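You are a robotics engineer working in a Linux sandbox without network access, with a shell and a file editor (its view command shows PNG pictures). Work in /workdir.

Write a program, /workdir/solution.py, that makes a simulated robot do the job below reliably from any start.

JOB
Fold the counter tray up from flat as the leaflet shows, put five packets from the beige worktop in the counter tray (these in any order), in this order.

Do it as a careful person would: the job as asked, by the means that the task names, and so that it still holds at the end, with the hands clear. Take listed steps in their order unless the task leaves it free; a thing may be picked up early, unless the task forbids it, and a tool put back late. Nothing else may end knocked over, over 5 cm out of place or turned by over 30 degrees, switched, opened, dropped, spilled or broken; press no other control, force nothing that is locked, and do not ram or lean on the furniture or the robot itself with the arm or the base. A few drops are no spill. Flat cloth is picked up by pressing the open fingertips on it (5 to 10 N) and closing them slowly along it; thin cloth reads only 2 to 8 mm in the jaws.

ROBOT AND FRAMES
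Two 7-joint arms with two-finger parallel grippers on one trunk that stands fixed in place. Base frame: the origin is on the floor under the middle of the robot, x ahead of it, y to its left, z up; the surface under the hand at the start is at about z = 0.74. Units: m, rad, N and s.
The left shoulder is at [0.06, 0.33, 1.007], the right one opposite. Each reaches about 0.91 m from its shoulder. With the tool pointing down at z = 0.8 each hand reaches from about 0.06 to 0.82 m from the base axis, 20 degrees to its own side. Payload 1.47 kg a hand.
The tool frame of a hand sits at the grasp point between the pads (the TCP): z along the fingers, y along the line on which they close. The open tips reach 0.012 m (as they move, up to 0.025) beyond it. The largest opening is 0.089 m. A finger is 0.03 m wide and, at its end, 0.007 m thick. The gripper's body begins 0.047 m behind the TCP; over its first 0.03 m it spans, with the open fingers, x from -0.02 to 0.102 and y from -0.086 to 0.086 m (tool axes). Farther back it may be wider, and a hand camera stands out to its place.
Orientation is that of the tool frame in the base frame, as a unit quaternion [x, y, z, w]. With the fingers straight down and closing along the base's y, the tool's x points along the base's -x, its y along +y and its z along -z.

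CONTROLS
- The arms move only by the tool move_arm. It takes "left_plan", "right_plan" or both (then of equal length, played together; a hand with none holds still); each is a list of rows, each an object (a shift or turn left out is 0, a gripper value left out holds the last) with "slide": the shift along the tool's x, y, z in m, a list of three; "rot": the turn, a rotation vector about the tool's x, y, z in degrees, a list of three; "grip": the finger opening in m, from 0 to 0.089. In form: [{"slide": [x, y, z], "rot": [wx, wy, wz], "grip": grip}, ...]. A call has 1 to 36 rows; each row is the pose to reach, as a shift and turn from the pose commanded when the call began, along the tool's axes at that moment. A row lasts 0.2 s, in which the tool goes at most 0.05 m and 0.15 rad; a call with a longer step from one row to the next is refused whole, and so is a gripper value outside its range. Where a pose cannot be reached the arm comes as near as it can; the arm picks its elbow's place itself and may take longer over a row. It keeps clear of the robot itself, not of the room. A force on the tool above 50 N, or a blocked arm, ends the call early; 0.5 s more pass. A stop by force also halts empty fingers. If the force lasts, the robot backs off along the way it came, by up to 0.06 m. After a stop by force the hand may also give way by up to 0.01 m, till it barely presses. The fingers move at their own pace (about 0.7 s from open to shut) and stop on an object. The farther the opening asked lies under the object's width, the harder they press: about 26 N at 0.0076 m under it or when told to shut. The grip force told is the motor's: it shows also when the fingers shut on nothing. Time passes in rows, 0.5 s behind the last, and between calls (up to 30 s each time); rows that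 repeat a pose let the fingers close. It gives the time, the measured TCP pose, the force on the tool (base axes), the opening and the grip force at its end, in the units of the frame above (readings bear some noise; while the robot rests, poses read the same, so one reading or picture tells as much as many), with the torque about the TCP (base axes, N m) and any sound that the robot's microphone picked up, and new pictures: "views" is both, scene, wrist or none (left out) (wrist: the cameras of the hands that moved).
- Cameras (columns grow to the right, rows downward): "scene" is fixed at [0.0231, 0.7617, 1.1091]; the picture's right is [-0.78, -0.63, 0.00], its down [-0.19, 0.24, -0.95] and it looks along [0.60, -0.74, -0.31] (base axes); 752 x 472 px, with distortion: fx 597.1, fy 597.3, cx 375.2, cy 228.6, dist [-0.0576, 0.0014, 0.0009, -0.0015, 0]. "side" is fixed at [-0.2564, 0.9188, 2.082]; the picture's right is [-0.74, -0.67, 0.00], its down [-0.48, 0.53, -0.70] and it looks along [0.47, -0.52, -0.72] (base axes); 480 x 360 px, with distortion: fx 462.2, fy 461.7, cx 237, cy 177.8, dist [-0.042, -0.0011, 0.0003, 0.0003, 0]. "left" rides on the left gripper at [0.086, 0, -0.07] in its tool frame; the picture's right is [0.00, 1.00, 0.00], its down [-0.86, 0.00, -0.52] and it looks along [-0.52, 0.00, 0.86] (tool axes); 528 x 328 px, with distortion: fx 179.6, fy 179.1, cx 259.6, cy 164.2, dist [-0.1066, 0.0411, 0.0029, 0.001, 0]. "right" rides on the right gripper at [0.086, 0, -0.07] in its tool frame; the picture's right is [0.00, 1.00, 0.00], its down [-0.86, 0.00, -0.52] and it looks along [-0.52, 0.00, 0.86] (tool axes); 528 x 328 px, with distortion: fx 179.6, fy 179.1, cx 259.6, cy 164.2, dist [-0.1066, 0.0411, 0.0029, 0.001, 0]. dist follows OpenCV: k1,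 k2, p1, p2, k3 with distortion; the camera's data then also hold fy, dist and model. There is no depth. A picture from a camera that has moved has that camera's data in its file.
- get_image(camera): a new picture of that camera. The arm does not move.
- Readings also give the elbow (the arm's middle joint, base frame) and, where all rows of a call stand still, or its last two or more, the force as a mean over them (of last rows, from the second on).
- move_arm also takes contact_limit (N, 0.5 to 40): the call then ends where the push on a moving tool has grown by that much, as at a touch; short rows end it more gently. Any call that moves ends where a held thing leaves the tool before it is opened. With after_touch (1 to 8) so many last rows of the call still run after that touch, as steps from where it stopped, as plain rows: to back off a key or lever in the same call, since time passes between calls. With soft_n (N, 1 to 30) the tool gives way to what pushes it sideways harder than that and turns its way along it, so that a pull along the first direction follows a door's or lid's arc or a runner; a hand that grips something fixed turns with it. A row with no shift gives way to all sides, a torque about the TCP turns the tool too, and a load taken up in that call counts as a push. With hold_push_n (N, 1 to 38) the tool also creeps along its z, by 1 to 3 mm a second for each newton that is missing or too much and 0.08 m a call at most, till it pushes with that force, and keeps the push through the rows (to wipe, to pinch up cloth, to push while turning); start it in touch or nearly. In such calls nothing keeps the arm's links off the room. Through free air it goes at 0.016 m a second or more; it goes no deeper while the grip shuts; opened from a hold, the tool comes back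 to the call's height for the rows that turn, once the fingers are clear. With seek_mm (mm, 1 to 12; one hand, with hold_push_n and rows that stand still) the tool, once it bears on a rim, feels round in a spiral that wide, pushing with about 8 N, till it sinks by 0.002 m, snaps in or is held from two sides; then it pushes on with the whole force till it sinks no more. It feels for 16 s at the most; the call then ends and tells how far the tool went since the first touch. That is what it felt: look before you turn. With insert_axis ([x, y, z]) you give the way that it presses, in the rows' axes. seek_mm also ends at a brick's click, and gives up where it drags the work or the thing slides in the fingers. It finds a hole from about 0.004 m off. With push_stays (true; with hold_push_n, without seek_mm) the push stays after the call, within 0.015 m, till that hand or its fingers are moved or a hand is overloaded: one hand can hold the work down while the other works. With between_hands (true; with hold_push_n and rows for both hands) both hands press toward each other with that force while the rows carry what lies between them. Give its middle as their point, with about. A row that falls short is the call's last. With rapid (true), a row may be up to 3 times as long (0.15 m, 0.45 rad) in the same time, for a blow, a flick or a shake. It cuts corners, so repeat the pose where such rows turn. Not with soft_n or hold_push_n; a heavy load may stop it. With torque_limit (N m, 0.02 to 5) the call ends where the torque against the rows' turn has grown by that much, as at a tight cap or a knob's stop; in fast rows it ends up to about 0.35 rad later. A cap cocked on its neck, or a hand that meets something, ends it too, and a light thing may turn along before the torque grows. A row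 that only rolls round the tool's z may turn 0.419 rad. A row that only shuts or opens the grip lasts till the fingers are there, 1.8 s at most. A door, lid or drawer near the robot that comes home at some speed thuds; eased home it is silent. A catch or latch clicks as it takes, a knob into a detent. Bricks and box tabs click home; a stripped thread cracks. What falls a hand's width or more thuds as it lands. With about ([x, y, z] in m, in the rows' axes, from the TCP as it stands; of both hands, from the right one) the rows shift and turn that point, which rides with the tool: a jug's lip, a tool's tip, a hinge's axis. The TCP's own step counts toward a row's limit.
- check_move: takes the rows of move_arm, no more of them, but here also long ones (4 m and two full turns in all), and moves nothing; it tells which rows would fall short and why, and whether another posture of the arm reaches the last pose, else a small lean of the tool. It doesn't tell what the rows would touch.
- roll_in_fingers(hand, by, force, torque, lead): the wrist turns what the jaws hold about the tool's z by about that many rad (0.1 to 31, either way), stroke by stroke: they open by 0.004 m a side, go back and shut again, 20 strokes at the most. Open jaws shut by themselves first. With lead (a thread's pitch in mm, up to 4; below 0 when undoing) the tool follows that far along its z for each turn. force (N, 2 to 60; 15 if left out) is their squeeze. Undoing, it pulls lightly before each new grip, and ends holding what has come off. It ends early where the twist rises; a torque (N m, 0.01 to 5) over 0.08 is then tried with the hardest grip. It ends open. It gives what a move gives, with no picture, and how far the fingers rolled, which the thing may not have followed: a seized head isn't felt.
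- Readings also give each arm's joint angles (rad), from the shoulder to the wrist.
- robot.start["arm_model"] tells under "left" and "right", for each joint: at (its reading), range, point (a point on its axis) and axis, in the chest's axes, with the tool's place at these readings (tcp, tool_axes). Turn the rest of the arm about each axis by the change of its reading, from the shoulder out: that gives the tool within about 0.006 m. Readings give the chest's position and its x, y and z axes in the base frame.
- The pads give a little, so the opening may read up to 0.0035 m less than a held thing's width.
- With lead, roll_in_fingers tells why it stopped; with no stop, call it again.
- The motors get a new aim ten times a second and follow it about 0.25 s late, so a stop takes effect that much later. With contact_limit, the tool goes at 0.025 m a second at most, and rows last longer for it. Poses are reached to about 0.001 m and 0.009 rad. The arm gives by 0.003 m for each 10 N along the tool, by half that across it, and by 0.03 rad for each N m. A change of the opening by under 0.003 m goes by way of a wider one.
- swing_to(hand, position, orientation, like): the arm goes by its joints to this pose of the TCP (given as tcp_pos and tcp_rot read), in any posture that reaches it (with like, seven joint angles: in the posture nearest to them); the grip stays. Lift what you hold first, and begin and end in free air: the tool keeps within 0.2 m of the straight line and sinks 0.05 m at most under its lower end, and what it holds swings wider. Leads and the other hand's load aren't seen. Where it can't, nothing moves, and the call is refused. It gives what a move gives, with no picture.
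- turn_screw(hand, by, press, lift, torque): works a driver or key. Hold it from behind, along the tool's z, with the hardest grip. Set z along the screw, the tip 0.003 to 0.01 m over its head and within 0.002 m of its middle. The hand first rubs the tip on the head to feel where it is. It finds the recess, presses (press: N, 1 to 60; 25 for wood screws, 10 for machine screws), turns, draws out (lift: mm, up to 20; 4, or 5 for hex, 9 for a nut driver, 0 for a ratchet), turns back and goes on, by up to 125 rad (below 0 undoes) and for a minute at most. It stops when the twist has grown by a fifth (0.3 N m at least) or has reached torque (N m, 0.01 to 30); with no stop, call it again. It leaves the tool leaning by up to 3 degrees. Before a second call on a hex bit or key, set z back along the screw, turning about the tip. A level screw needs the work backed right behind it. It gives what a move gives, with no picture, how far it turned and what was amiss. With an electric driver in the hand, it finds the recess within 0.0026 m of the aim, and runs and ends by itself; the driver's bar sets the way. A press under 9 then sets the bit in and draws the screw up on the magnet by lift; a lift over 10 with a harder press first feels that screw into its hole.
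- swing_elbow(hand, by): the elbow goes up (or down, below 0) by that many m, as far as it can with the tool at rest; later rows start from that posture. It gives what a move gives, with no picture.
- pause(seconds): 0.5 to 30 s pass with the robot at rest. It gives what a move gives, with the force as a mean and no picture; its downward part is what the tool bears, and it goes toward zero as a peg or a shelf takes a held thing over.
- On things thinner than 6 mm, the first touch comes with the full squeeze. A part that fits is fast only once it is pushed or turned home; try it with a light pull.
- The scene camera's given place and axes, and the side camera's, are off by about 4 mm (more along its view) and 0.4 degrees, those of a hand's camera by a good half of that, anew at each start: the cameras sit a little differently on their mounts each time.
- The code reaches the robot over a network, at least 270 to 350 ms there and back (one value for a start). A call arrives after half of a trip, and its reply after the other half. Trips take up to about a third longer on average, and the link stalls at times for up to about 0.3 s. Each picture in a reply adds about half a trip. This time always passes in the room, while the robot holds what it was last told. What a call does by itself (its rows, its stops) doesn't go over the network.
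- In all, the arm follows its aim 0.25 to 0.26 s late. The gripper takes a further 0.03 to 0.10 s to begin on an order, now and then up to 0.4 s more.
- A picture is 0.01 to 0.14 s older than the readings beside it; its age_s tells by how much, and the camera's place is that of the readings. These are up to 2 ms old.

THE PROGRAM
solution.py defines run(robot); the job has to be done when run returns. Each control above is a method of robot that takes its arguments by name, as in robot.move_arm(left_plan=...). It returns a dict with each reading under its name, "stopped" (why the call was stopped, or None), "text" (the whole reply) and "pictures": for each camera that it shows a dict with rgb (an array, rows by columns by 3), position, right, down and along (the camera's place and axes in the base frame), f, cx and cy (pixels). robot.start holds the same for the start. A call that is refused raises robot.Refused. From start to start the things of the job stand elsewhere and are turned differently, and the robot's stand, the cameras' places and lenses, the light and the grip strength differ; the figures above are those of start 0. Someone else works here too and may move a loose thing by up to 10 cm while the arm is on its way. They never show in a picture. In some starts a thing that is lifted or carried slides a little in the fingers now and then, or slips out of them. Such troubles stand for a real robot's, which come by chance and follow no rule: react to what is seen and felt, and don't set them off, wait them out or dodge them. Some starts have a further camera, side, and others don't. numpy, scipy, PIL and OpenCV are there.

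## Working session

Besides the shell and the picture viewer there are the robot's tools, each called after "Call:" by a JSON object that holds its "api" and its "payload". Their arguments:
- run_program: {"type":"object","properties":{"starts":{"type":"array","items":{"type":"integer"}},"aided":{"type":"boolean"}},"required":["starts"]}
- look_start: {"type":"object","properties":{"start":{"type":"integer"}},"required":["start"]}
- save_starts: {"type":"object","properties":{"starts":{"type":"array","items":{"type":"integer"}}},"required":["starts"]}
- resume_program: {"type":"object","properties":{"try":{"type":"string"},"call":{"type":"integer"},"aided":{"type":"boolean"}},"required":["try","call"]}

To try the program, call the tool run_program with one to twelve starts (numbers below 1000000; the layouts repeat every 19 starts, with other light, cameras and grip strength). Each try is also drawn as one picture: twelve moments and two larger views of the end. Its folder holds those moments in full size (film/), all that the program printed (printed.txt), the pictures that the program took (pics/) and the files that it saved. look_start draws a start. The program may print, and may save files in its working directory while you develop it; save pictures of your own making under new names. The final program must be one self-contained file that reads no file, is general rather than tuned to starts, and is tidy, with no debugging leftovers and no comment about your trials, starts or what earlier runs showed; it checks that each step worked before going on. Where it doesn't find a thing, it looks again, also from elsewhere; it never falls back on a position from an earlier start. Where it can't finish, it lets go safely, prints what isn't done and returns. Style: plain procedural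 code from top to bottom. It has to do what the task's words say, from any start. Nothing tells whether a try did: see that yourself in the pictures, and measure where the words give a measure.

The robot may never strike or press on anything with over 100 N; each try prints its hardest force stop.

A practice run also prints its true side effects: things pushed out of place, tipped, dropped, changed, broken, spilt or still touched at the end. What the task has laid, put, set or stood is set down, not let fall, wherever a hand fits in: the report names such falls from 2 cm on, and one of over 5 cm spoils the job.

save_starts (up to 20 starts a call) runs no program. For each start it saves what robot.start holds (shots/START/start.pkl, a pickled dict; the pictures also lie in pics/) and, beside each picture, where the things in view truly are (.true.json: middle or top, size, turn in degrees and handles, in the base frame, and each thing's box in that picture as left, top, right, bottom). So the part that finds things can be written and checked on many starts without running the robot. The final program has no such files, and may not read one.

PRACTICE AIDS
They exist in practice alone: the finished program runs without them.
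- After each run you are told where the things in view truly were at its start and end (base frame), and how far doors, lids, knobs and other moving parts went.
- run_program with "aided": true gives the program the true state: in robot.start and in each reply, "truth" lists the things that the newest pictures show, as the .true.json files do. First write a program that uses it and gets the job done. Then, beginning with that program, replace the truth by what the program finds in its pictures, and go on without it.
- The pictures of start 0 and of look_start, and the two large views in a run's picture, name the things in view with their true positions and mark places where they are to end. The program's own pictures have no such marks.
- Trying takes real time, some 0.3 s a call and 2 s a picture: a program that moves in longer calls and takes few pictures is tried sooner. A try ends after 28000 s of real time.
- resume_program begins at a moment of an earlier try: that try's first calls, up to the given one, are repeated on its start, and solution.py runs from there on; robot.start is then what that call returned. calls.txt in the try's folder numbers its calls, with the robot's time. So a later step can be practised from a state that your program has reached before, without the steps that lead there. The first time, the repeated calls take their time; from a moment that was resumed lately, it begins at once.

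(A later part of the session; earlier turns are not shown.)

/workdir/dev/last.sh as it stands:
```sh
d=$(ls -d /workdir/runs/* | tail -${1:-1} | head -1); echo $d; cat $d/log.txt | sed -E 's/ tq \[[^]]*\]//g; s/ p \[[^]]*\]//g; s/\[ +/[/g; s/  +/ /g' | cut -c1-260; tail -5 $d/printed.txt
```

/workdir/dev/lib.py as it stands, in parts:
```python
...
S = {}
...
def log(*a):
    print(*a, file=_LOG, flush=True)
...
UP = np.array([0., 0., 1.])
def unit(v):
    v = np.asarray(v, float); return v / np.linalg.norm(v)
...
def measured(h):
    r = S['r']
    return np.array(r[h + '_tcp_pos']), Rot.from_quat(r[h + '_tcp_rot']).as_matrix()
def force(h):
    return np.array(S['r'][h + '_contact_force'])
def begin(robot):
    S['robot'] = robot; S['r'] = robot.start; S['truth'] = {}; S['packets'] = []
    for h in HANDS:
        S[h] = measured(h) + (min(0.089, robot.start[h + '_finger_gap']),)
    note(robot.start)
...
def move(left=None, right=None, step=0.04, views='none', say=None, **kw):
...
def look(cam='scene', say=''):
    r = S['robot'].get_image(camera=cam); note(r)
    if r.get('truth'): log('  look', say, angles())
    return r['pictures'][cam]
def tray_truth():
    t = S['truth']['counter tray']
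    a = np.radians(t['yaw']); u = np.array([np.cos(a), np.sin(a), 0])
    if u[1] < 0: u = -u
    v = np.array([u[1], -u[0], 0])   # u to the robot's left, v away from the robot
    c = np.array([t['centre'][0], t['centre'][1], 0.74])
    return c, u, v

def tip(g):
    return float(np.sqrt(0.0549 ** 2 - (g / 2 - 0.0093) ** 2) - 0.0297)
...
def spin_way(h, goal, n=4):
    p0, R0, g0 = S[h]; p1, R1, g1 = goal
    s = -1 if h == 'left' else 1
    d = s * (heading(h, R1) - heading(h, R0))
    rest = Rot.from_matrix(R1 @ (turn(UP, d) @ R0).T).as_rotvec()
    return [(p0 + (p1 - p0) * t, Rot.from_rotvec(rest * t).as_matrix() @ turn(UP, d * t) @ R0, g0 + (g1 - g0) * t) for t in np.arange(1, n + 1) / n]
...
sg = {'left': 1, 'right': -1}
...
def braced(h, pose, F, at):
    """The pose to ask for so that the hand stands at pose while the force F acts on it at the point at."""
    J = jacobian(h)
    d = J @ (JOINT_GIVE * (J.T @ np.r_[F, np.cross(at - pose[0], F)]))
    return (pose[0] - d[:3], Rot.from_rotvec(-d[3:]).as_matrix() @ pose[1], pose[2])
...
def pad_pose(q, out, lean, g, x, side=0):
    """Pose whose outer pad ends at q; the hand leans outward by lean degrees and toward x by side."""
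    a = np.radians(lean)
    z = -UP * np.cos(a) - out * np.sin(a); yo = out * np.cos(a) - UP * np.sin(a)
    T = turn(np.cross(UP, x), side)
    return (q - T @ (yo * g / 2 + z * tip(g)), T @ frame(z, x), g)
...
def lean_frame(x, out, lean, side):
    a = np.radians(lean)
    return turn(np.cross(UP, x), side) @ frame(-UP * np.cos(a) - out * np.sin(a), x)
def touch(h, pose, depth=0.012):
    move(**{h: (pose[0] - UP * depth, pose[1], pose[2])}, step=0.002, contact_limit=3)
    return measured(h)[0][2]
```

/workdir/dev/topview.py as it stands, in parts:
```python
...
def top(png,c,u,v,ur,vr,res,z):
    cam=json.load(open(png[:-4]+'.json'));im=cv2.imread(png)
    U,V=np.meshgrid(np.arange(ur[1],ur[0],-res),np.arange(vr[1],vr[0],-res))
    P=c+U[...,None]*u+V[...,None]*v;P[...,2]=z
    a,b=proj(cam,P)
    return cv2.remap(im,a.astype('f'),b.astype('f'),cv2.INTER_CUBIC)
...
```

View /workdir/tmp/a.png

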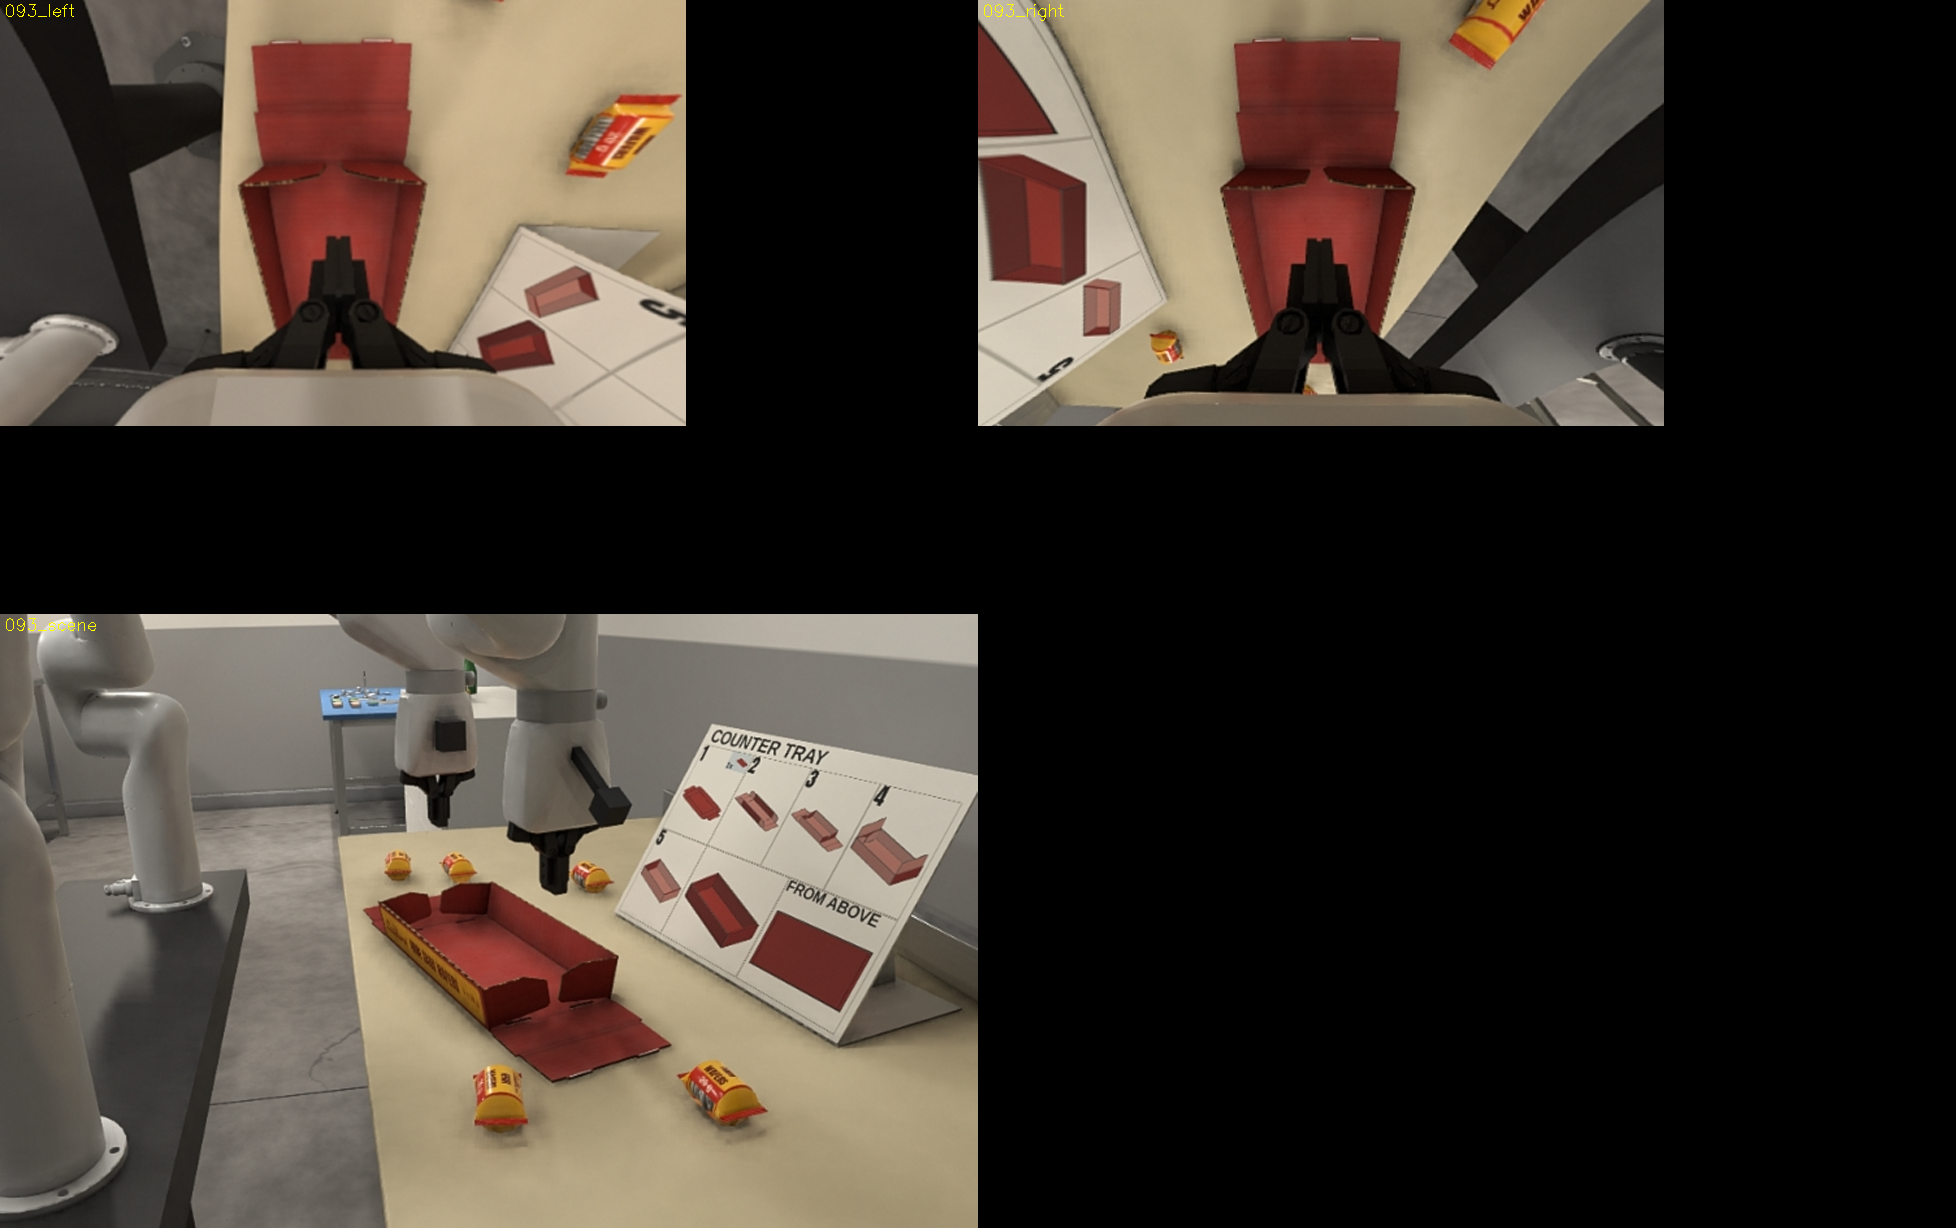

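```bash
cd /workdir; cat >> dev/lib.py <<'E'
def hold(hh, q, V=20, R=None):
    R = S[hh][1] if R is None else R
    H0 = (q - R[:, 2] * tip(0), R, 0.0)
    move(**{hh: spin_way(hh, (H0[0] + UP * 0.1, R, 0), 3) + [(H0[0] + UP * 0.004, R, 0)]})
    move(**{hh: [H0, braced(hh, H0, UP * V, q)]}, step=0.006, say='hold')
    return H0
def unhold(hh, H0):
    move(**{hh: [H0, (H0[0] + UP * 0.12, H0[1], 0)]})
def flap(to, ph, r=0.052):
    """Point on the inner wall, r from its hinge, as (along, up), and the wall's direction."""
    d = lambda a: np.array([np.cos(np.radians(a)), np.sin(np.radians(a))])
    return np.array([0.153, 0.0015]) + 0.0532 * d(to) + 0.007 * d(to + ph / 2) + r * d(to + ph), d(to + ph)
E
cat > dev/e12.py <<'E'

def lift_end(hp):
    c, u, v = tray_truth(); out = u * sg[hp]
    g = 0.06; dz = 0
    def P(r, z, lean, gg=g, F=0, V=0):
        q = c + out * (r - F * 0.00013) + UP * (z + dz)
        return braced(hp, pad_pose(q, out, lean, gg, v), out * F + UP * V, q)
    move(**{hp: spin_way(hp, P(0.275, 0.12, 4), 3) + [P(0.273, 0.005, 4)]}, views='wrist')
    dz = touch(hp, S[hp]) - P(0.273, 0, 4)[0][2]; log('dz', dz)
    move(**{hp: P(0.273, 0.0003, 4)})
    move(**{hp: [P(0.265, 0.0003, 4), P(0.265, 0.0003, 4, F=8)]}, step=0.004, say='squeeze')
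    def A(to, ph, lean, N):
        e, d = flap(to, ph); k = unit(e - [0.153, 0.0015])
        return P(e[0], e[1] - 0.0012, lean, g, N * k[0] + 1.2 * k[1], N * k[1] - 1.2 * k[0])
    move(**{hp: [A(4, 4, 2, 8), A(10, 10, -2, 8), A(20, 16, -6, 8), A(32, 20, -10, 8)]}, say='32', views='scene')
    move(**{hp: [P(0.25, 0.05, -4, 0.064), P(0.275, 0.04, 4, 0.064), P(0.28, 0.07, 4, 0.064), P(0.28, 0.07, 8, 0)]}, say='release', views='scene')
    def T(r, z, lean, F=0, V=0):
        q = c + out * r + UP * (z + dz)
        R = lean_frame(v, out, lean, 0)
        return braced(hp, (q - R[:, 2] * tip(0), R, 0), out * F + UP * V, q)
    def B(to, ph, lean=8):
        if to + ph < 75:
            e, d = flap(to, ph)
            return T(e[0] + 0.008, max(0.003, e[1] - 0.013), lean, 3, 0)
        e, d = flap(to, ph, 0.039); n = np.array([d[1], -d[0]])
        e = e + n * (0.0015 + 0.007 * abs(n[0]))
        return T(e[0], e[1], lean, 4 * n[0], 4 * n[1])
    move(**{hp: [T(0.283, 0.004, 8), B(8, 2), B(18, 8), B(30, 15), B(40, 22), B(50, 30)]}, say='B50', views='scene')
    move(**{hp: [B(60, 38), B(70, 45), B(80, 52), B(88, 60)]}, say='B88', views='scene')
    move(**{hp: [B(88, 75), B(88, 90)]}, say='B88/90', views='both')
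    move(**{hp: [B(87, 105), B(85, 120)]}, say='B85/120', views='both')
    move(**{hp: [B(80, 135, 4), B(75, 150, 0), B(70, 170, 0)]}, say='B70/170', views='both')
    move(**{hp: [B(75, 150, 0), B(80, 120, 4), B(70, 105), B(55, 90), T(0.17, 0.13, 4)]}, say='off', views='both')
def run(robot):
    begin(robot)
    look()
    c, u, v = tray_truth()
    H0 = hold('right', c - u * 0.1 + UP * 0.003, 25, lean_frame(-u, v, 0, 5))
    lift_end('left')
E
cat dev/lib.py dev/e12.py > solution.py; tail -1 runs/020_start10/calls.txt
```

```text
77 251.8 s move_arm
```

Call:
{"api": "resume_program", "payload": {"try": "020_start10", "call": 77, "aided": true}}

```text
start 10: the program ran to its end; ended at 282 s after 15 calls; force stops 0; side effects: counter tray is still touched; picture: runs/021_start10/film.png
truly, at the start (base frame, m): counter tray middle [0.509, -0.016, 0.741], turned 104.0 degrees; packet middle [0.417, 0.362, 0.76], turned -96.0 degrees; counter tray inside top [0.505, -0.016, 0.743], turned 104.0 degrees; packet middle [0.512, 0.327, 0.76], turned -85.0 degrees; packet middle [0.624, -0.371, 0.76], turned -84.0 degrees; packet middle [0.706, 0.231, 0.76], turned -80.0 degrees; packet middle [0.433, -0.336, 0.76], turned -100.0 degrees; counter tray right inner wall middle [0.453, 0.217, 0.741], turned to 0.0 degrees (shut 90.0, open 0.0); counter tray right wall top middle [0.46, 0.188, 0.741], turned to 0.0 degrees (shut 90.0, open 0.0); counter tray right outer wall middle [0.467, 0.159, 0.741], turned to 0.0 degrees (shut 90.0, open 0.0); counter tray right front ear middle [0.565, 0.187, 0.741], turned to 0.0 degrees (shut 90.0, open 0.0); counter tray left back ear middle [0.453, -0.219, 0.741], turned to 0.0 degrees (shut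 90.0, open 0.0); counter tray left outer wall middle [0.551, -0.191, 0.741], turned to 0.0 degrees (shut 90.0, open 0.0); counter tray right back ear middle [0.367, 0.14, 0.741], turned to 0.0 degrees (shut 90.0, open 0.0); counter tray back wall middle [0.409, -0.04, 0.741], turned to 0.0 degrees (shut 90.0, open 0.0); counter tray left wall top middle [0.558, -0.22, 0.741], turned to 0.0 degrees (shut 90.0, open 0.0)
truly, at the end (base frame, m): counter tray middle [0.49, -0.023, 0.741], turned 106.0 degrees; packet middle [0.417, 0.362, 0.76], turned -96.0 degrees; counter tray inside top [0.486, -0.024, 0.743], turned 106.0 degrees; packet middle [0.512, 0.327, 0.76], turned -85.0 degrees; packet middle [0.624, -0.371, 0.76], turned -84.0 degrees; packet middle [0.706, 0.231, 0.76], turned -80.0 degrees; packet middle [0.433, -0.336, 0.76], turned -100.0 degrees; counter tray left back ear middle [0.487, -0.183, 0.772], turned to 85.7 degrees (shut 90.0, open 0.0); counter tray left front ear middle [0.576, -0.155, 0.772], turned to 88.2 degrees (shut 90.0, open 0.0); counter tray left outer wall middle [0.54, -0.196, 0.742], turned to 0.3 degrees (shut 90.0, open 0.0); counter tray left wall top middle [0.548, -0.225, 0.742], turned to -0.0 degrees (shut 90.0, open 0.0); counter tray back wall middle [0.412, -0.046, 0.768], turned to 79.9 degrees (shut 90.0, open 0.0); counter tray right back ear middle [0.402, 0.111, 0.772], turned to 83.9 degrees (shut 90.0, open 0.0); counter tray right front ear middle [0.492, 0.139, 0.772], turned to 81.6 degrees (shut 90.0, open 0.0); counter tray front wall middle [0.567, -0.001, 0.768], turned to 81.0 degrees (shut 90.0, open 0.0); counter tray left inner wall middle [0.556, -0.253, 0.742], turned to -0.0 degrees (shut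 90.0, open 0.0)
truly, parts that move: counter tray right inner wall turns from 90 (shut) to 0 (open) degrees: 0 at the start, 0 to 0 on the way, -0 at the end; counter tray right wall top turns from 90 (shut) to 0 (open) degrees: 0 at the start, 0 to 0 on the way, 0 at the end; counter tray right outer wall turns from 90 (shut) to 0 (open) degrees: 0 at the start, 0 to 0.8 on the way, 0.6 at the end; counter tray right front ear turns from 90 (shut) to 0 (open) degrees: 0 at the start, -25.4 to 154.8 on the way, 81.6 at the end; counter tray left back ear turns from 90 (shut) to 0 (open) degrees: 0 at the start, -0.5 to 145.1 on the way, 85.7 at the end; counter tray left outer wall turns from 90 (shut) to 0 (open) degrees: 0 at the start, 0 to 0.9 on the way, 0.3 at the end; counter tray right back ear turns from 90 (shut) to 0 (open) degrees: 0 at the start, -0.5 to 159.8 on the way, 83.9 at the end; counter tray back wall turns from 90 (shut) to 0 (open) degrees: 0 at the start, 0 to 82.1 on the way, 79.9 at the end
```

```bash
cd /workdir; sh dev/last.sh
```

```text
/workdir/runs/021_start10
 look lbe=85.8 lfe=88.3 low=0.3 rbe=84.1 rfe=81.7 tray [0.489, -0.022, 0.741] 106.0 tilt 0
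[hold] t=256.3 r err [9.5 2.5 14.5] f [5.5 3.3 17.5] gap 0.0000/22 
dz 0.00031081246367159476
[squeeze] t=265.8 l err [-0.2 1.3 -1.4] f [0. 0.6 -0.3] gap 0.0603/1 
[32] t=267.4 l err [0.1 1.7 -1.1] f [0.4 0.2 0.7] gap 0.0603/0 
 lbe=85.8 lfe=88.2 low=0.3 rbe=84.1 rfe=81.6 row=0.8 tray [0.489, -0.024, 0.741] 106.0 tilt 0
[release] t=269.7 l err [0.1 1.1 -1.5] f [0.2 0.2 -0.2] gap 0.0000/20 
 bw=79.9 fw=81.0 lbe=85.7 lfe=88.2 low=0.3 tray [0.489, -0.024, 0.741] 106.0 tilt 0
[B50] t=272.2 l err [-0.9 1.2 -1. ] f [-0.4 -0.2 -0.1] gap 0.0000/20 
 lbe=85.7 lfe=88.2 low=0.3 rbe=84.1 rfe=81.6 row=0.6 tray [0.49, -0.023, 0.741] 106.0 tilt 0
[B88] t=273.9 l err [-0.6 0.3 -1.9] f [0.2 -1. 0. ] gap 0.0000/20 
 bw=79.9 fw=81.0 lbe=85.7 lfe=88.2 low=0.3 rbe=84.1 rfe=81.6 row=0.6 tray [0.49, -0.023, 0.741] 106.0 tilt 0
[B88/90] t=275.3 l err [-1.2 0.9 -1.8] f [0.6 -0.4 -0.6] gap 0.0000/21 
 bw=79.9 lbe=85.7 lfe=88.2 low=0.3 rbe=84.1 rfe=81.6 row=0.6 tray [0.49, -0.023, 0.741] 106.0 tilt 0
[B85/120] t=276.9 l err [-1.7 0.7 -1.9] f [0.6 -0.2 -0.3] gap 0.0000/20 
 bw=79.9 lbe=85.7 lfe=88.2 low=0.3 rbe=84.1 rfe=81.6 row=0.6 tray [0.49, -0.023, 0.741] 106.0 tilt 0
[B70/170] t=278.7 l err [-1.1 0.8 -1.6] f [-0.2 0.5 0. ] gap 0.0000/21 
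 lbe=85.7 lfe=88.2 low=0.3 rbe=83.9 rfe=81.6 row=0.6 tray [0.49, -0.023, 0.741] 106.0 tilt 0
[off] t=281.1 l err [-0.1 0.9 -2.7] f [-0.1 0.5 -1. ] gap 0.0000/20 
 bw=79.9 fw=81.0 lbe=85.7 lfe=88.2 low=0.3 rbe=83.9 rfe=81.6 tray [0.49, -0.023, 0.741] 106.0 tilt 0
```

```bash
cd /workdir; ls runs/021_start10/pics/*png | xargs -n1 basename | tr '\n' ' '; awk '{printf "%s cmd %.4f %.4f %.4f  meas %.4f %.4f %.4f F %s %s %s\n", $1,$2,$3,$4,$9,$10,$11,$16,$17,$18}' runs/021_start10/data.txt | sed -n '1,7p'; python - <<'E'
import sys,glob; sys.path.insert(0,'dev')
from topview import *
a=np.radians(106);u=np.array([np.cos(a),np.sin(a),0]);v=np.array([u[1],-u[0],0]);c=np.array([.489,-.022,.74])
f=[x for x in sorted(glob.glob('runs/021_start10/pics/*_left.png')) if '000_' not in x]
for x in f: print(x,json.load(open(x[:-4]+'.json'))['position'])
x=[x for x in f if json.load(open(x[:-4]+'.json'))['position'][2]<0.85][0]
im=top(x,c,u,v,(.13,.31),(-.1,.1),0.00025,0.743)
for k in (.153,.2062,.2131,.26,.265,.27): cv2.line(im,(int((.31-k)/.00025),0),(int((.31-k)/.00025),500),(0,255,0),1)
cv2.imwrite('tmp/a.png',np.hstack([im,cv2.resize(cv2.imread(x),(1288,800))]))
E
```

```text
101_left.png 101_right.png 101_scene.png 102_scene.png 105_left.png 110_scene.png 111_scene.png 112_scene.png 113_scene.png 114_left.png 114_scene.png 115_left.png 115_scene.png 116_left.png 116_scene.png 117_left.png 117_scene.png right cmd 0.5172 -0.1202 0.7713  meas 0.5172 -0.1208 0.7712 F 0.2 0.1 0.0
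right cmd 0.5077 -0.1241 0.7535  meas 0.5172 -0.1216 0.7680 F 5.5 3.3 17.5
left cmd 0.4216 0.2131 0.7682  meas 0.4207 0.2138 0.7680 F 0.2 0.0 -0.3
left cmd 0.4216 0.2131 0.7638  meas 0.4213 0.2139 0.7634 F 0.9 0.1 -0.7
left cmd 0.4254 0.2013 0.7647  meas 0.4252 0.2026 0.7633 F 0.0 0.6 -0.3
left cmd 0.4335 0.1689 0.8300  meas 0.4336 0.1706 0.8289 F 0.4 0.2 0.7
left cmd 0.4109 0.2504 0.8345  meas 0.4110 0.2515 0.8330 F 0.2 0.2 -0.2
runs/021_start10/pics/101_left.png [0.4311, 0.2049, 0.9811]
runs/021_start10/pics/105_left.png [0.5021, 0.2416, 0.8381]
runs/021_start10/pics/114_left.png [0.5356, 0.1218, 0.8943]
runs/021_start10/pics/115_left.png [0.534, 0.1258, 0.8769]
runs/021_start10/pics/116_left.png [0.5315, 0.1374, 0.8566]
runs/021_start10/pics/117_left.png [0.5229, 0.1721, 0.962]
```

View /workdir/tmp/a.png

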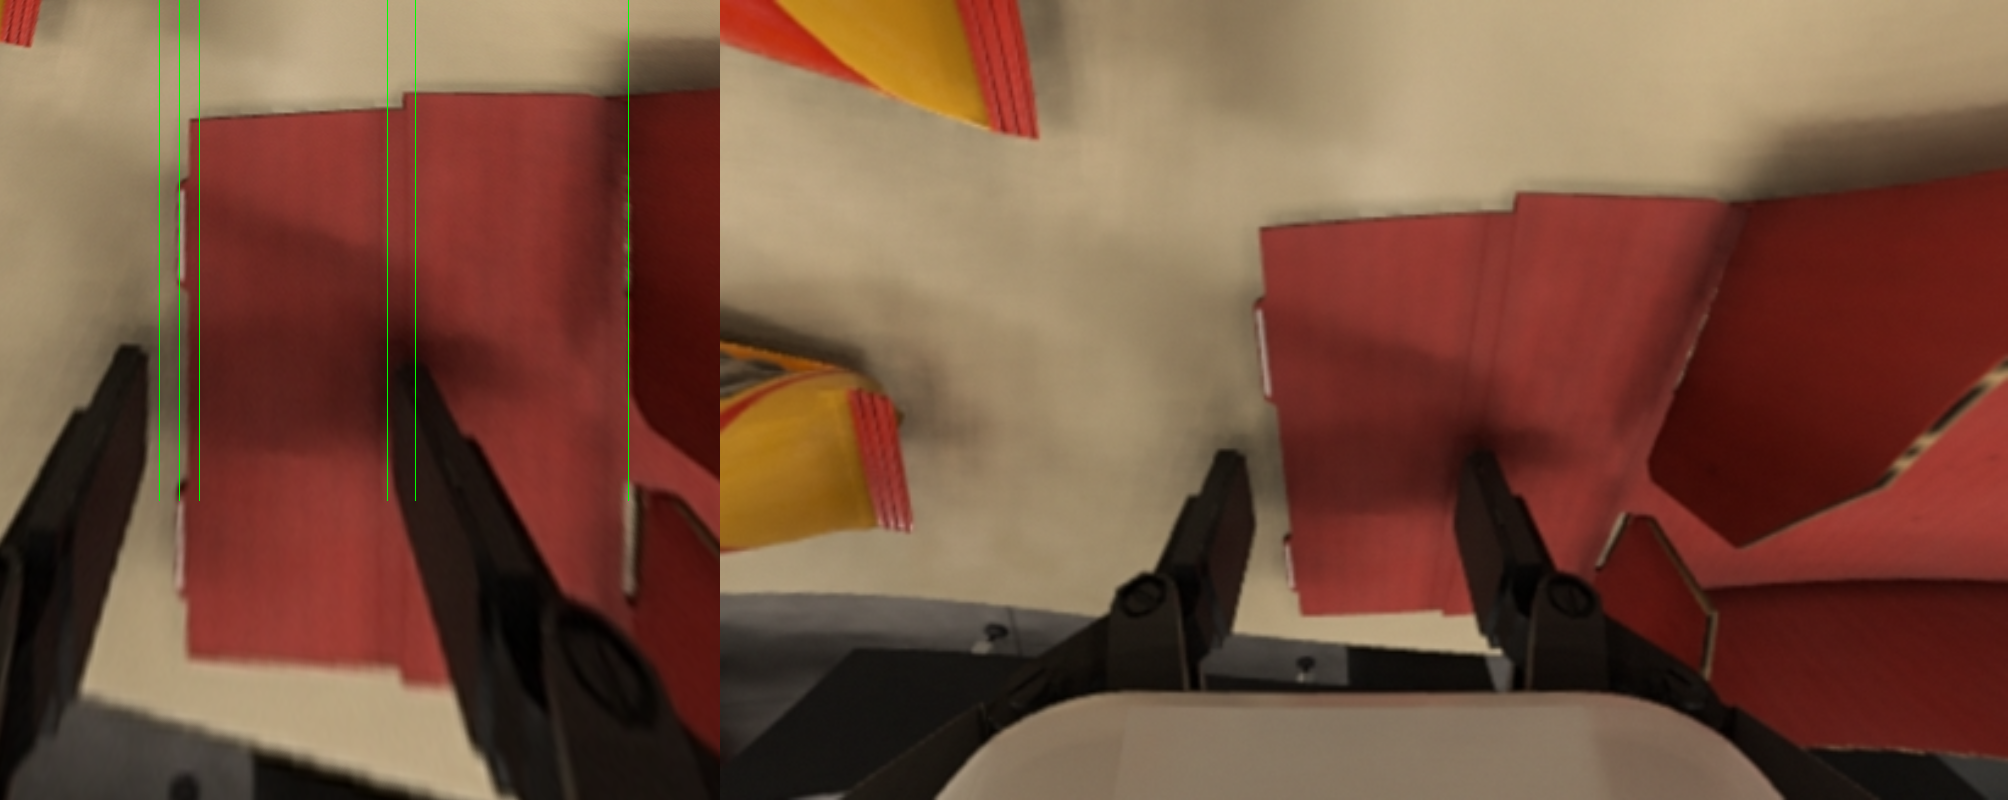

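```bash
cd /workdir; python - <<'E'
s=open('dev/lib.py').read()
s=s.replace("""step=0.006, say='hold')
    return H0""","""step=0.006)
    move(**{hh: braced(hh, S[hh], UP * V - force(hh), S[hh][0] + R[:, 2] * tip(0))}, say='hold')
    return H0""")
s=s.replace("r=0.052","r=0.0494")
open('dev/lib.py','w').write(s)
s=open('dev/e12.py').read()
s=s.replace("dz = 0\n","dz = 0; dr = 0\n").replace("(r - F * 0.00013)","(r + dr - F * 0.00013)").replace("q = c + out * r + UP","q = c + out * (r + dr) + UP")
s=s.replace("""    move(**{hp: [P(0.265, 0.0003, 4), P(0.265, 0.0003, 4, F=8)]}, step=0.004, say='squeeze')""","""    move(**{hp: P(0.25, 0.0003, 4)}, step=0.003, contact_limit=2.5, say='edge')
    dr = (measured(hp)[0] - P(0.2625, 0, 4)[0]) @ out; log('dr', dr)
    move(**{hp: [P(0.2625, 0.0003, 4, F=9)]}, step=0.004, say='squeeze')""")
s=s.replace(", views='wrist')",")").replace("flap(to, ph, 0.039)","flap(to, ph, 0.038)")
open('dev/e12.py','w').write(s)
E
cat dev/lib.py dev/e12.py > solution.py
```

```text
(no output)
```

Call:
{"api": "resume_program", "payload": {"try": "020_start10", "call": 77, "aided": true}}

```text
start 10: the program ran to its end; ended at 284 s after 17 calls; force stops 0; side effects: counter tray is still touched; picture: runs/022_start10/film.png
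truly, at the start (base frame, m): counter tray middle [0.509, -0.016, 0.741], turned 104.0 degrees; packet middle [0.417, 0.362, 0.76], turned -96.0 degrees; counter tray inside top [0.505, -0.016, 0.743], turned 104.0 degrees; packet middle [0.512, 0.327, 0.76], turned -85.0 degrees; packet middle [0.624, -0.371, 0.76], turned -84.0 degrees; packet middle [0.706, 0.231, 0.76], turned -80.0 degrees; packet middle [0.433, -0.336, 0.76], turned -100.0 degrees; counter tray right inner wall middle [0.453, 0.217, 0.741], turned to 0.0 degrees (shut 90.0, open 0.0); counter tray right wall top middle [0.46, 0.188, 0.741], turned to 0.0 degrees (shut 90.0, open 0.0); counter tray right outer wall middle [0.467, 0.159, 0.741], turned to 0.0 degrees (shut 90.0, open 0.0); counter tray right front ear middle [0.565, 0.187, 0.741], turned to 0.0 degrees (shut 90.0, open 0.0); counter tray left back ear middle [0.453, -0.219, 0.741], turned to 0.0 degrees (shut 90.0, open 0.0); counter tray left outer wall middle [0.551, -0.191, 0.741], turned to 0.0 degrees (shut 90.0, open 0.0); counter tray right back ear middle [0.367, 0.14, 0.741], turned to 0.0 degrees (shut 90.0, open 0.0); counter tray back wall middle [0.409, -0.04, 0.741], turned to 0.0 degrees (shut 90.0, open 0.0); counter tray left wall top middle [0.558, -0.22, 0.741], turned to 0.0 degrees (shut 90.0, open 0.0)
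truly, at the end (base frame, m): counter tray middle [0.488, -0.022, 0.741], turned 106.0 degrees; packet middle [0.417, 0.362, 0.76], turned -96.0 degrees; counter tray inside top [0.484, -0.023, 0.743], turned 106.0 degrees; packet middle [0.512, 0.327, 0.76], turned -85.0 degrees; packet middle [0.624, -0.371, 0.76], turned -84.0 degrees; packet middle [0.706, 0.231, 0.76], turned -80.0 degrees; packet middle [0.433, -0.336, 0.76], turned -100.0 degrees; counter tray left front ear middle [0.575, -0.154, 0.772], turned to 88.2 degrees (shut 90.0, open 0.0); counter tray left back ear middle [0.485, -0.182, 0.772], turned to 85.7 degrees (shut 90.0, open 0.0); counter tray left outer wall middle [0.538, -0.195, 0.742], turned to 0.3 degrees (shut 90.0, open 0.0); counter tray left wall top middle [0.547, -0.224, 0.742], turned to -0.0 degrees (shut 90.0, open 0.0); counter tray back wall middle [0.41, -0.045, 0.768], turned to 79.9 degrees (shut 90.0, open 0.0); counter tray front wall middle [0.565, 0.0, 0.768], turned to 81.0 degrees (shut 90.0, open 0.0); counter tray right back ear middle [0.399, 0.113, 0.772], turned to 81.3 degrees (shut 90.0, open 0.0); counter tray right front ear middle [0.489, 0.14, 0.772], turned to 81.4 degrees (shut 90.0, open 0.0); counter tray left inner wall middle [0.555, -0.252, 0.742], turned to -0.0 degrees (shut 90.0, open 0.0)
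truly, parts that move: counter tray right inner wall turns from 90 (shut) to 0 (open) degrees: 0 at the start, 0 to 0 on the way, -0 at the end; counter tray right wall top turns from 90 (shut) to 0 (open) degrees: 0 at the start, 0 to 0 on the way, -0 at the end; counter tray right outer wall turns from 90 (shut) to 0 (open) degrees: 0 at the start, 0 to 0.1 on the way, 0.1 at the end; counter tray right front ear turns from 90 (shut) to 0 (open) degrees: 0 at the start, 0 to 81.7 on the way, 81.4 at the end; counter tray left back ear turns from 90 (shut) to 0 (open) degrees: 0 at the start, 0 to 85.8 on the way, 85.7 at the end; counter tray left outer wall turns from 90 (shut) to 0 (open) degrees: 0 at the start, 0 to 0.3 on the way, 0.3 at the end; counter tray right back ear turns from 90 (shut) to 0 (open) degrees: 0 at the start, 0 to 84.1 on the way, 81.3 at the end; counter tray back wall turns from 90 (shut) to 0 (open) degrees: 0 at the start, 0 to 80 on the way, 79.9 at the end
```

```bash
cd /workdir; sh dev/last.sh | sed 's/lbe=[0-9.]* //; s/lfe=[0-9.]* //; s/low=0.. //'
```

```text
/workdir/runs/022_start10
 look rbe=84.1 rfe=81.7 tray [0.489, -0.022, 0.741] 106.0 tilt 0
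[hold] t=258.1 r err [9. 4.2 17.8] f [1.8 1.9 22.3] gap 0.0000/22 
dz 1.0812463671627803e-05
[edge] t=267.0 l err [-7.1 21.7 -0.3] f [-1.5 -0.7 0.4] gap 0.0604/0 stopped in row 3 (left hand): TOUCH 
dr 0.010358298689902307
[squeeze] t=268.2 l err [-0.1 0.3 -0.9] f [-1. -0.6 0.9] gap 0.0604/1 
[32] t=269.9 l err [0. 1. -1.6] f [-0.4 0.3 0. ] gap 0.0604/0 
 rbe=84.1 rfe=81.6 tray [0.488, -0.022, 0.741] 106.0 tilt 0
[release] t=272.2 l err [0.5 -1.1 -1.3] f [0.3 0.6 0.1] gap 0.0000/20 
 bw=79.9 fw=81.0 tray [0.488, -0.022, 0.741] 106.0 tilt 0
[B50] t=274.6 l err [-0.7 -1.1 -0.9] f [0. -0.3 -0.1] gap 0.0000/20 
 rbe=84.1 rfe=81.6 tray [0.488, -0.022, 0.741] 106.0 tilt 0
[B88] t=276.4 l err [-0.5 -0.6 -1.6] f [1.6 0.8 0. ] gap 0.0000/20 
 bw=79.9 rbe=84.1 rfe=81.6 tray [0.488, -0.022, 0.741] 106.0 tilt 0
[B88/90] t=277.8 l err [-0.6 -0.4 -1.4] f [-0.4 1.1 0.2] gap 0.0000/20 
 bw=79.9 rbe=84.1 rfe=81.6 tray [0.488, -0.022, 0.741] 106.0 tilt 0
[B85/120] t=279.3 l err [-1.4 -0.7 -1.8] f [-0.1 -0.2 -1.3] gap 0.0000/20 
 rbe=84.1 rfe=81.6 tray [0.488, -0.022, 0.741] 106.0 tilt 0
[B70/170] t=281.0 l err [-0.8 -0.8 -2.1] f [-0.7 1.1 -0.2] gap 0.0000/20 
 rbe=81.3 rfe=81.6 tray [0.488, -0.022, 0.741] 106.0 tilt 0
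[off] t=283.4 l err [-0.9 -0.8 -1.2] f [0. 0.2 0.8] gap 0.0000/20 
 bw=79.9 fw=81.0 rbe=81.3 rfe=81.4 tray [0.488, -0.022, 0.741] 106.0 tilt 0
```

```bash
cd /workdir; python - <<'E'
s=open('dev/e12.py').read()
i=s.index("    move(**{hp: P(0.25, 0.0003, 4)}"); j=s.index("    def A(")
s=s[:i]+"""    for _ in range(4):
        move(**{hp: [P(0.2625, 0.0003, 4, F=9)]}, step=0.004, say='squeeze')
        f = force(hp) @ out
        dr -= (9 - f) * 0.0006; log('dr', dr)
        if f > 5.5: break
"""+s[j:]
open('dev/e12.py','w').write(s)
E
cat dev/lib.py dev/e12.py > solution.py
```

```text
(no output)
```

Call:
{"api": "resume_program", "payload": {"try": "020_start10", "call": 77, "aided": true}}

```text
start 10: the program ran to its end; ended at 287 s after 19 calls; force stops 0; side effects: counter tray is still touched; picture: runs/023_start10/film.png
truly, at the start (base frame, m): counter tray middle [0.509, -0.016, 0.741], turned 104.0 degrees; packet middle [0.417, 0.362, 0.76], turned -96.0 degrees; counter tray inside top [0.505, -0.016, 0.743], turned 104.0 degrees; packet middle [0.512, 0.327, 0.76], turned -85.0 degrees; packet middle [0.624, -0.371, 0.76], turned -84.0 degrees; packet middle [0.706, 0.231, 0.76], turned -80.0 degrees; packet middle [0.433, -0.336, 0.76], turned -100.0 degrees; counter tray right inner wall middle [0.453, 0.217, 0.741], turned to 0.0 degrees (shut 90.0, open 0.0); counter tray right wall top middle [0.46, 0.188, 0.741], turned to 0.0 degrees (shut 90.0, open 0.0); counter tray right outer wall middle [0.467, 0.159, 0.741], turned to 0.0 degrees (shut 90.0, open 0.0); counter tray right front ear middle [0.565, 0.187, 0.741], turned to 0.0 degrees (shut 90.0, open 0.0); counter tray left back ear middle [0.453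, -0.219, 0.741], turned to 0.0 degrees (shut 90.0, open 0.0); counter tray left outer wall middle [0.551, -0.191, 0.741], turned to 0.0 degrees (shut 90.0, open 0.0); counter tray right back ear middle [0.367, 0.14, 0.741], turned to 0.0 degrees (shut 90.0, open 0.0); counter tray back wall middle [0.409, -0.04, 0.741], turned to 0.0 degrees (shut 90.0, open 0.0); counter tray left wall top middle [0.558, -0.22, 0.741], turned to 0.0 degrees (shut 90.0, open 0.0)
truly, at the end (base frame, m): counter tray middle [0.494, -0.042, 0.741], turned 106.0 degrees; packet middle [0.417, 0.362, 0.76], turned -96.0 degrees; counter tray inside top [0.491, -0.043, 0.743], turned 106.0 degrees; packet middle [0.512, 0.327, 0.76], turned -85.0 degrees; packet middle [0.624, -0.371, 0.76], turned -84.0 degrees; packet middle [0.706, 0.231, 0.76], turned -80.0 degrees; packet middle [0.433, -0.336, 0.76], turned -100.0 degrees; counter tray left front ear middle [0.581, -0.175, 0.772], turned to 88.0 degrees (shut 90.0, open 0.0); counter tray left back ear middle [0.491, -0.202, 0.772], turned to 85.5 degrees (shut 90.0, open 0.0); counter tray left outer wall middle [0.544, -0.215, 0.742], turned to 0.2 degrees (shut 90.0, open 0.0); counter tray back wall middle [0.416, -0.065, 0.768], turned to 79.9 degrees (shut 90.0, open 0.0); counter tray front wall middle [0.572, -0.02, 0.768], turned to 81.0 degrees (shut 90.0, open 0.0); counter tray right back ear middle [0.406, 0.093, 0.772], turned to 82.2 degrees (shut 90.0, open 0.0); counter tray left wall top middle [0.552, -0.244, 0.742], turned to -0.0 degrees (shut 90.0, open 0.0); counter tray right front ear middle [0.497, 0.12, 0.772], turned to 81.4 degrees (shut 90.0, open 0.0); counter tray right outer wall middle [0.445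, 0.131, 0.742], turned to 0.5 degrees (shut 90.0, open 0.0)
truly, parts that move: counter tray right inner wall turns from 90 (shut) to 0 (open) degrees: 0 at the start, 0 to 1.1 on the way, 1.1 at the end; counter tray right wall top turns from 90 (shut) to 0 (open) degrees: 0 at the start, 0 to 1.3 on the way, 1.3 at the end; counter tray right outer wall turns from 90 (shut) to 0 (open) degrees: 0 at the start, 0 to 0.6 on the way, 0.5 at the end; counter tray right front ear turns from 90 (shut) to 0 (open) degrees: 0 at the start, 0 to 81.7 on the way, 81.4 at the end; counter tray left back ear turns from 90 (shut) to 0 (open) degrees: 0 at the start, 0 to 85.8 on the way, 85.5 at the end; counter tray left outer wall turns from 90 (shut) to 0 (open) degrees: 0 at the start, 0 to 0.3 on the way, 0.2 at the end; counter tray right back ear turns from 90 (shut) to 0 (open) degrees: 0 at the start, 0 to 84.1 on the way, 82.2 at the end; counter tray back wall turns from 90 (shut) to 0 (open) degrees: 0 at the start, 0 to 80 on the way, 79.9 at the end
```

```bash
cd /workdir; sh dev/last.sh | sed 's/lbe=[0-9.]* //; s/lfe=[0-9.]* //; s/low=0.. //'
```

```text
/workdir/runs/023_start10
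 look rbe=84.1 rfe=81.7 tray [0.489, -0.022, 0.741] 106.0 tilt 0
[hold] t=258.1 r err [9. 4.2 17.8] f [1.8 1.9 22.3] gap 0.0000/22 
dz 1.0812463671627803e-05
[squeeze] t=267.3 l err [-1. 1.8 -1.1] f [0.2 0.8 0.8] gap 0.0604/1 
dr -0.004971670868647646
[squeeze] t=268.5 l err [-0.5 2.1 -1.1] f [-1.6 0.5 0.3] gap 0.0609/1 
dr -0.009818680498281832
[squeeze] t=269.8 l err [-0.6 1.3 -1.2] f [-0.9 2.4 -0.3] gap 0.0609/1 
dr -0.013685619483989473
[squeeze] t=270.9 l err [-0.6 1.9 -1.1] f [-0.8 2.7 -0.1] gap 0.0609/1 
dr -0.017396069605777238
[32] t=272.5 l err [-0.3 2.4 -2. ] f [-0.1 -0.8 0.1] gap 0.0605/0 
 bw=79.9 rbe=83.9 rfe=81.4 riw=1.1 row=0.6 rwt=1.3 tray [0.494, -0.042, 0.741] 106.0 tilt 0
[release] t=274.9 l err [-1.1 1.4 -1.1] f [-0.1 0. 1.5] gap 0.0001/21 
 bw=79.9 fw=81.0 riw=1.1 row=0.5 rwt=1.3 tray [0.495, -0.042, 0.741] 106.0 tilt 0
[B50] t=277.3 l err [-0.1 1.7 -0.5] f [-0.2 -0.3 -0.2] gap 0.0001/21 
 bw=79.9 rbe=83.9 rfe=81.4 riw=1.1 row=0.5 rwt=1.3 tray [0.495, -0.042, 0.741] 106.0 tilt 0
[B88] t=279.2 l err [-0.6 1.3 -1.8] f [0.5 0. -0.3] gap 0.0001/20 
 bw=79.9 fw=81.0 rbe=83.9 rfe=81.4 row=0.5 tray [0.495, -0.042, 0.741] 106.0 tilt 0
[B88/90] t=280.6 l err [-0.4 1. -1.5] f [0.3 0.6 -0.8] gap 0.0001/21 
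 bw=79.9 fw=81.0 rbe=83.9 rfe=81.4 row=0.5 rwt=1.3 tray [0.495, -0.042, 0.741] 106.0 tilt 0
[B85/120] t=282.2 l err [-0.1 2. -1.5] f [-0.5 0.3 -0.1] gap 0.0001/20 
 bw=79.9 fw=81.0 rbe=83.9 rfe=81.4 row=0.5 rwt=1.3 tray [0.495, -0.042, 0.741] 106.0 tilt 0
[B70/170] t=283.9 l err [-0.7 1.6 -1.1] f [-0.6 -0.2 -0.4] gap 0.0001/20 
 bw=79.9 rbe=82.2 rfe=81.4 riw=1.1 row=0.5 rwt=1.3 tray [0.494, -0.042, 0.741] 106.0 tilt 0
[off] t=286.2 l err [-1.6 -0. -1.7] f [-0.3 0. -0.1] gap 0.0001/21 
 bw=79.9 fw=81.0 rbe=82.2 rfe=81.4 row=0.5 tray [0.494, -0.042, 0.741] 106.0 tilt 0
```

```bash
cd /workdir; python - <<'E'
s=open('dev/e12.py').read()
s=s.replace("""    move(**{hp: P(0.273, 0.0003, 4)})
""","""    move(**{hp: P(0.273, 0.0003, 4)})
    H0 = hold('right', c - u * 0.1 + UP * 0.003, 25, lean_frame(-u, v, 0, 5))
""").replace("""    H0 = hold('right', c - u * 0.1 + UP * 0.003, 25, lean_frame(-u, v, 0, 5))
    lift_end""","    lift_end").replace("log('dr', dr)","log('dr', dr, force('right'))")
open('dev/e12.py','w').write(s)
E
cat dev/lib.py dev/e12.py > solution.py
```

```text
(no output)
```

Call:
{"api": "resume_program", "payload": {"try": "020_start10", "call": 77, "aided": true}}

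```text
start 10: the program ran to its end; ended at 286 s after 19 calls; force stops 0; side effects: counter tray is still touched; picture: runs/024_start10/film.png
truly, at the start (base frame, m): counter tray middle [0.509, -0.016, 0.741], turned 104.0 degrees; packet middle [0.417, 0.362, 0.76], turned -96.0 degrees; counter tray inside top [0.505, -0.016, 0.743], turned 104.0 degrees; packet middle [0.512, 0.327, 0.76], turned -85.0 degrees; packet middle [0.624, -0.371, 0.76], turned -84.0 degrees; packet middle [0.706, 0.231, 0.76], turned -80.0 degrees; packet middle [0.433, -0.336, 0.76], turned -100.0 degrees; counter tray right inner wall middle [0.453, 0.217, 0.741], turned to 0.0 degrees (shut 90.0, open 0.0); counter tray right wall top middle [0.46, 0.188, 0.741], turned to 0.0 degrees (shut 90.0, open 0.0); counter tray right outer wall middle [0.467, 0.159, 0.741], turned to 0.0 degrees (shut 90.0, open 0.0); counter tray right front ear middle [0.565, 0.187, 0.741], turned to 0.0 degrees (shut 90.0, open 0.0); counter tray left back ear middle [0.453, -0.219, 0.741], turned to 0.0 degrees (shut 90.0, open 0.0); counter tray left outer wall middle [0.551, -0.191, 0.741], turned to 0.0 degrees (shut 90.0, open 0.0); counter tray right back ear middle [0.367, 0.14, 0.741], turned to 0.0 degrees (shut 90.0, open 0.0); counter tray back wall middle [0.409, -0.04, 0.741], turned to 0.0 degrees (shut 90.0, open 0.0); counter tray left wall top middle [0.558, -0.22, 0.741], turned to 0.0 degrees (shut 90.0, open 0.0)
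truly, at the end (base frame, m): counter tray middle [0.488, -0.022, 0.741], turned 106.0 degrees; packet middle [0.417, 0.362, 0.76], turned -96.0 degrees; counter tray inside top [0.485, -0.023, 0.743], turned 106.0 degrees; packet middle [0.512, 0.327, 0.76], turned -85.0 degrees; packet middle [0.624, -0.371, 0.76], turned -84.0 degrees; packet middle [0.706, 0.231, 0.76], turned -80.0 degrees; packet middle [0.433, -0.336, 0.76], turned -100.0 degrees; counter tray left front ear middle [0.574, -0.155, 0.772], turned to 88.3 degrees (shut 90.0, open 0.0); counter tray left back ear middle [0.484, -0.181, 0.772], turned to 85.8 degrees (shut 90.0, open 0.0); counter tray left outer wall middle [0.537, -0.195, 0.742], turned to 0.3 degrees (shut 90.0, open 0.0); counter tray left wall top middle [0.545, -0.224, 0.742], turned to -0.0 degrees (shut 90.0, open 0.0); counter tray front wall middle [0.566, 0.0, 0.768], turned to 81.0 degrees (shut 90.0, open 0.0); counter tray right back ear middle [0.401, 0.113, 0.772], turned to 84.2 degrees (shut 90.0, open 0.0); counter tray back wall middle [0.41, -0.044, 0.768], turned to 79.9 degrees (shut 90.0, open 0.0); counter tray right front ear middle [0.491, 0.14, 0.772], turned to 81.8 degrees (shut 90.0, open 0.0); counter tray left inner wall middle [0.553, -0.252, 0.742], turned to -0.0 degrees (shut 90.0, open 0.0)
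truly, parts that move: counter tray right inner wall turns from 90 (shut) to 0 (open) degrees: 0 at the start, 0 to 0 on the way, 0 at the end; counter tray right wall top turns from 90 (shut) to 0 (open) degrees: 0 at the start, 0 to 0 on the way, -0 at the end; counter tray right outer wall turns from 90 (shut) to 0 (open) degrees: 0 at the start, 0 to 0 on the way, 0 at the end; counter tray right front ear turns from 90 (shut) to 0 (open) degrees: 0 at the start, 0 to 81.8 on the way, 81.8 at the end; counter tray left back ear turns from 90 (shut) to 0 (open) degrees: 0 at the start, 0 to 85.8 on the way, 85.8 at the end; counter tray left outer wall turns from 90 (shut) to 0 (open) degrees: 0 at the start, 0 to 0.3 on the way, 0.3 at the end; counter tray right back ear turns from 90 (shut) to 0 (open) degrees: 0 at the start, 0 to 84.3 on the way, 84.2 at the end; counter tray back wall turns from 90 (shut) to 0 (open) degrees: 0 at the start, 0 to 79.9 on the way, 79.9 at the end
```

```bash
cd /workdir; sh dev/last.sh | sed 's/lbe=[0-9.]* //; s/lfe=[0-9.]* //; s/low=0.. //'
```

```text
/workdir/runs/024_start10
 look rbe=84.1 rfe=81.7 tray [0.489, -0.022, 0.741] 106.0 tilt 0
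dz 0.00031081246367159476
[hold] t=265.3 r err [10. 4.3 16.8] f [3.9 0.7 21.9] gap 0.0000/22 
[squeeze] t=266.9 l err [0.4 1.5 1.4] f [-0.6 1.7 3.2] gap 0.0608/1 
dr -0.004320283622048795 [3.5 -0.2 21.5]
[squeeze] t=268.1 l err [-0.7 2.7 1.1] f [-0.9 2.6 5.2] gap 0.0613/2 
dr -0.008071871204243837 [2.8 -0.2 22.1]
[squeeze] t=269.2 l err [-0.5 2.7 1.2] f [-0.9 1.6 3.4] gap 0.0605/1 
dr -0.012400215804001871 [3.8 1.1 22.1]
[squeeze] t=270.4 l err [-0.6 1.3 1.1] f [-0.3 1. 2.7] gap 0.0605/1 
dr -0.01717384406239182 [4.1 0.8 21.6]
[32] t=272.1 l err [-0.5 1.7 -0.3] f [0.5 0.5 -0.3] gap 0.0602/0 
 rbe=84.3 rfe=81.8 tray [0.488, -0.022, 0.741] 106.0 tilt 0
[release] t=274.4 l err [-1.5 1.6 0.1] f [-0.2 -0.7 -0.3] gap 0.0000/20 
 bw=79.9 fw=81.0 tray [0.488, -0.022, 0.741] 106.0 tilt 0
[B50] t=276.8 l err [-0.4 1.4 1. ] f [1.1 0.1 -0.5] gap 0.0000/20 
 rbe=84.3 rfe=81.8 tray [0.488, -0.022, 0.741] 106.0 tilt 0
[B88] t=278.6 l err [-0.6 0.8 0.3] f [0.2 0.3 -0.1] gap 0.0000/20 
 bw=79.9 fw=81.0 rbe=84.3 rfe=81.8 tray [0.488, -0.022, 0.741] 106.0 tilt 0
[B88/90] t=280.0 l err [-1.4 0.8 -0.8] f [0.7 0.3 0.8] gap 0.0000/20 
 bw=79.9 fw=81.0 rbe=84.3 rfe=81.8 tray [0.488, -0.022, 0.741] 106.0 tilt 0
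[B85/120] t=281.5 l err [-0.7 1.6 0.1] f [-0.6 0.2 0.7] gap 0.0000/20 
 fw=81.0 rbe=84.3 rfe=81.8 tray [0.488, -0.022, 0.741] 106.0 tilt 0
[B70/170] t=283.2 l err [-1.4 1.7 0.2] f [-0.9 -0.3 -0.5] gap 0.0000/20 
 rbe=84.3 rfe=81.8 tray [0.488, -0.022, 0.741] 106.0 tilt 0
[off] t=285.6 l err [-2.2 0.1 -0.1] f [-0.4 -0.4 -0.5] gap 0.0000/20 
 bw=79.9 fw=81.0 rbe=84.3 rfe=81.8 tray [0.488, -0.022, 0.741] 106.0 tilt 0
```

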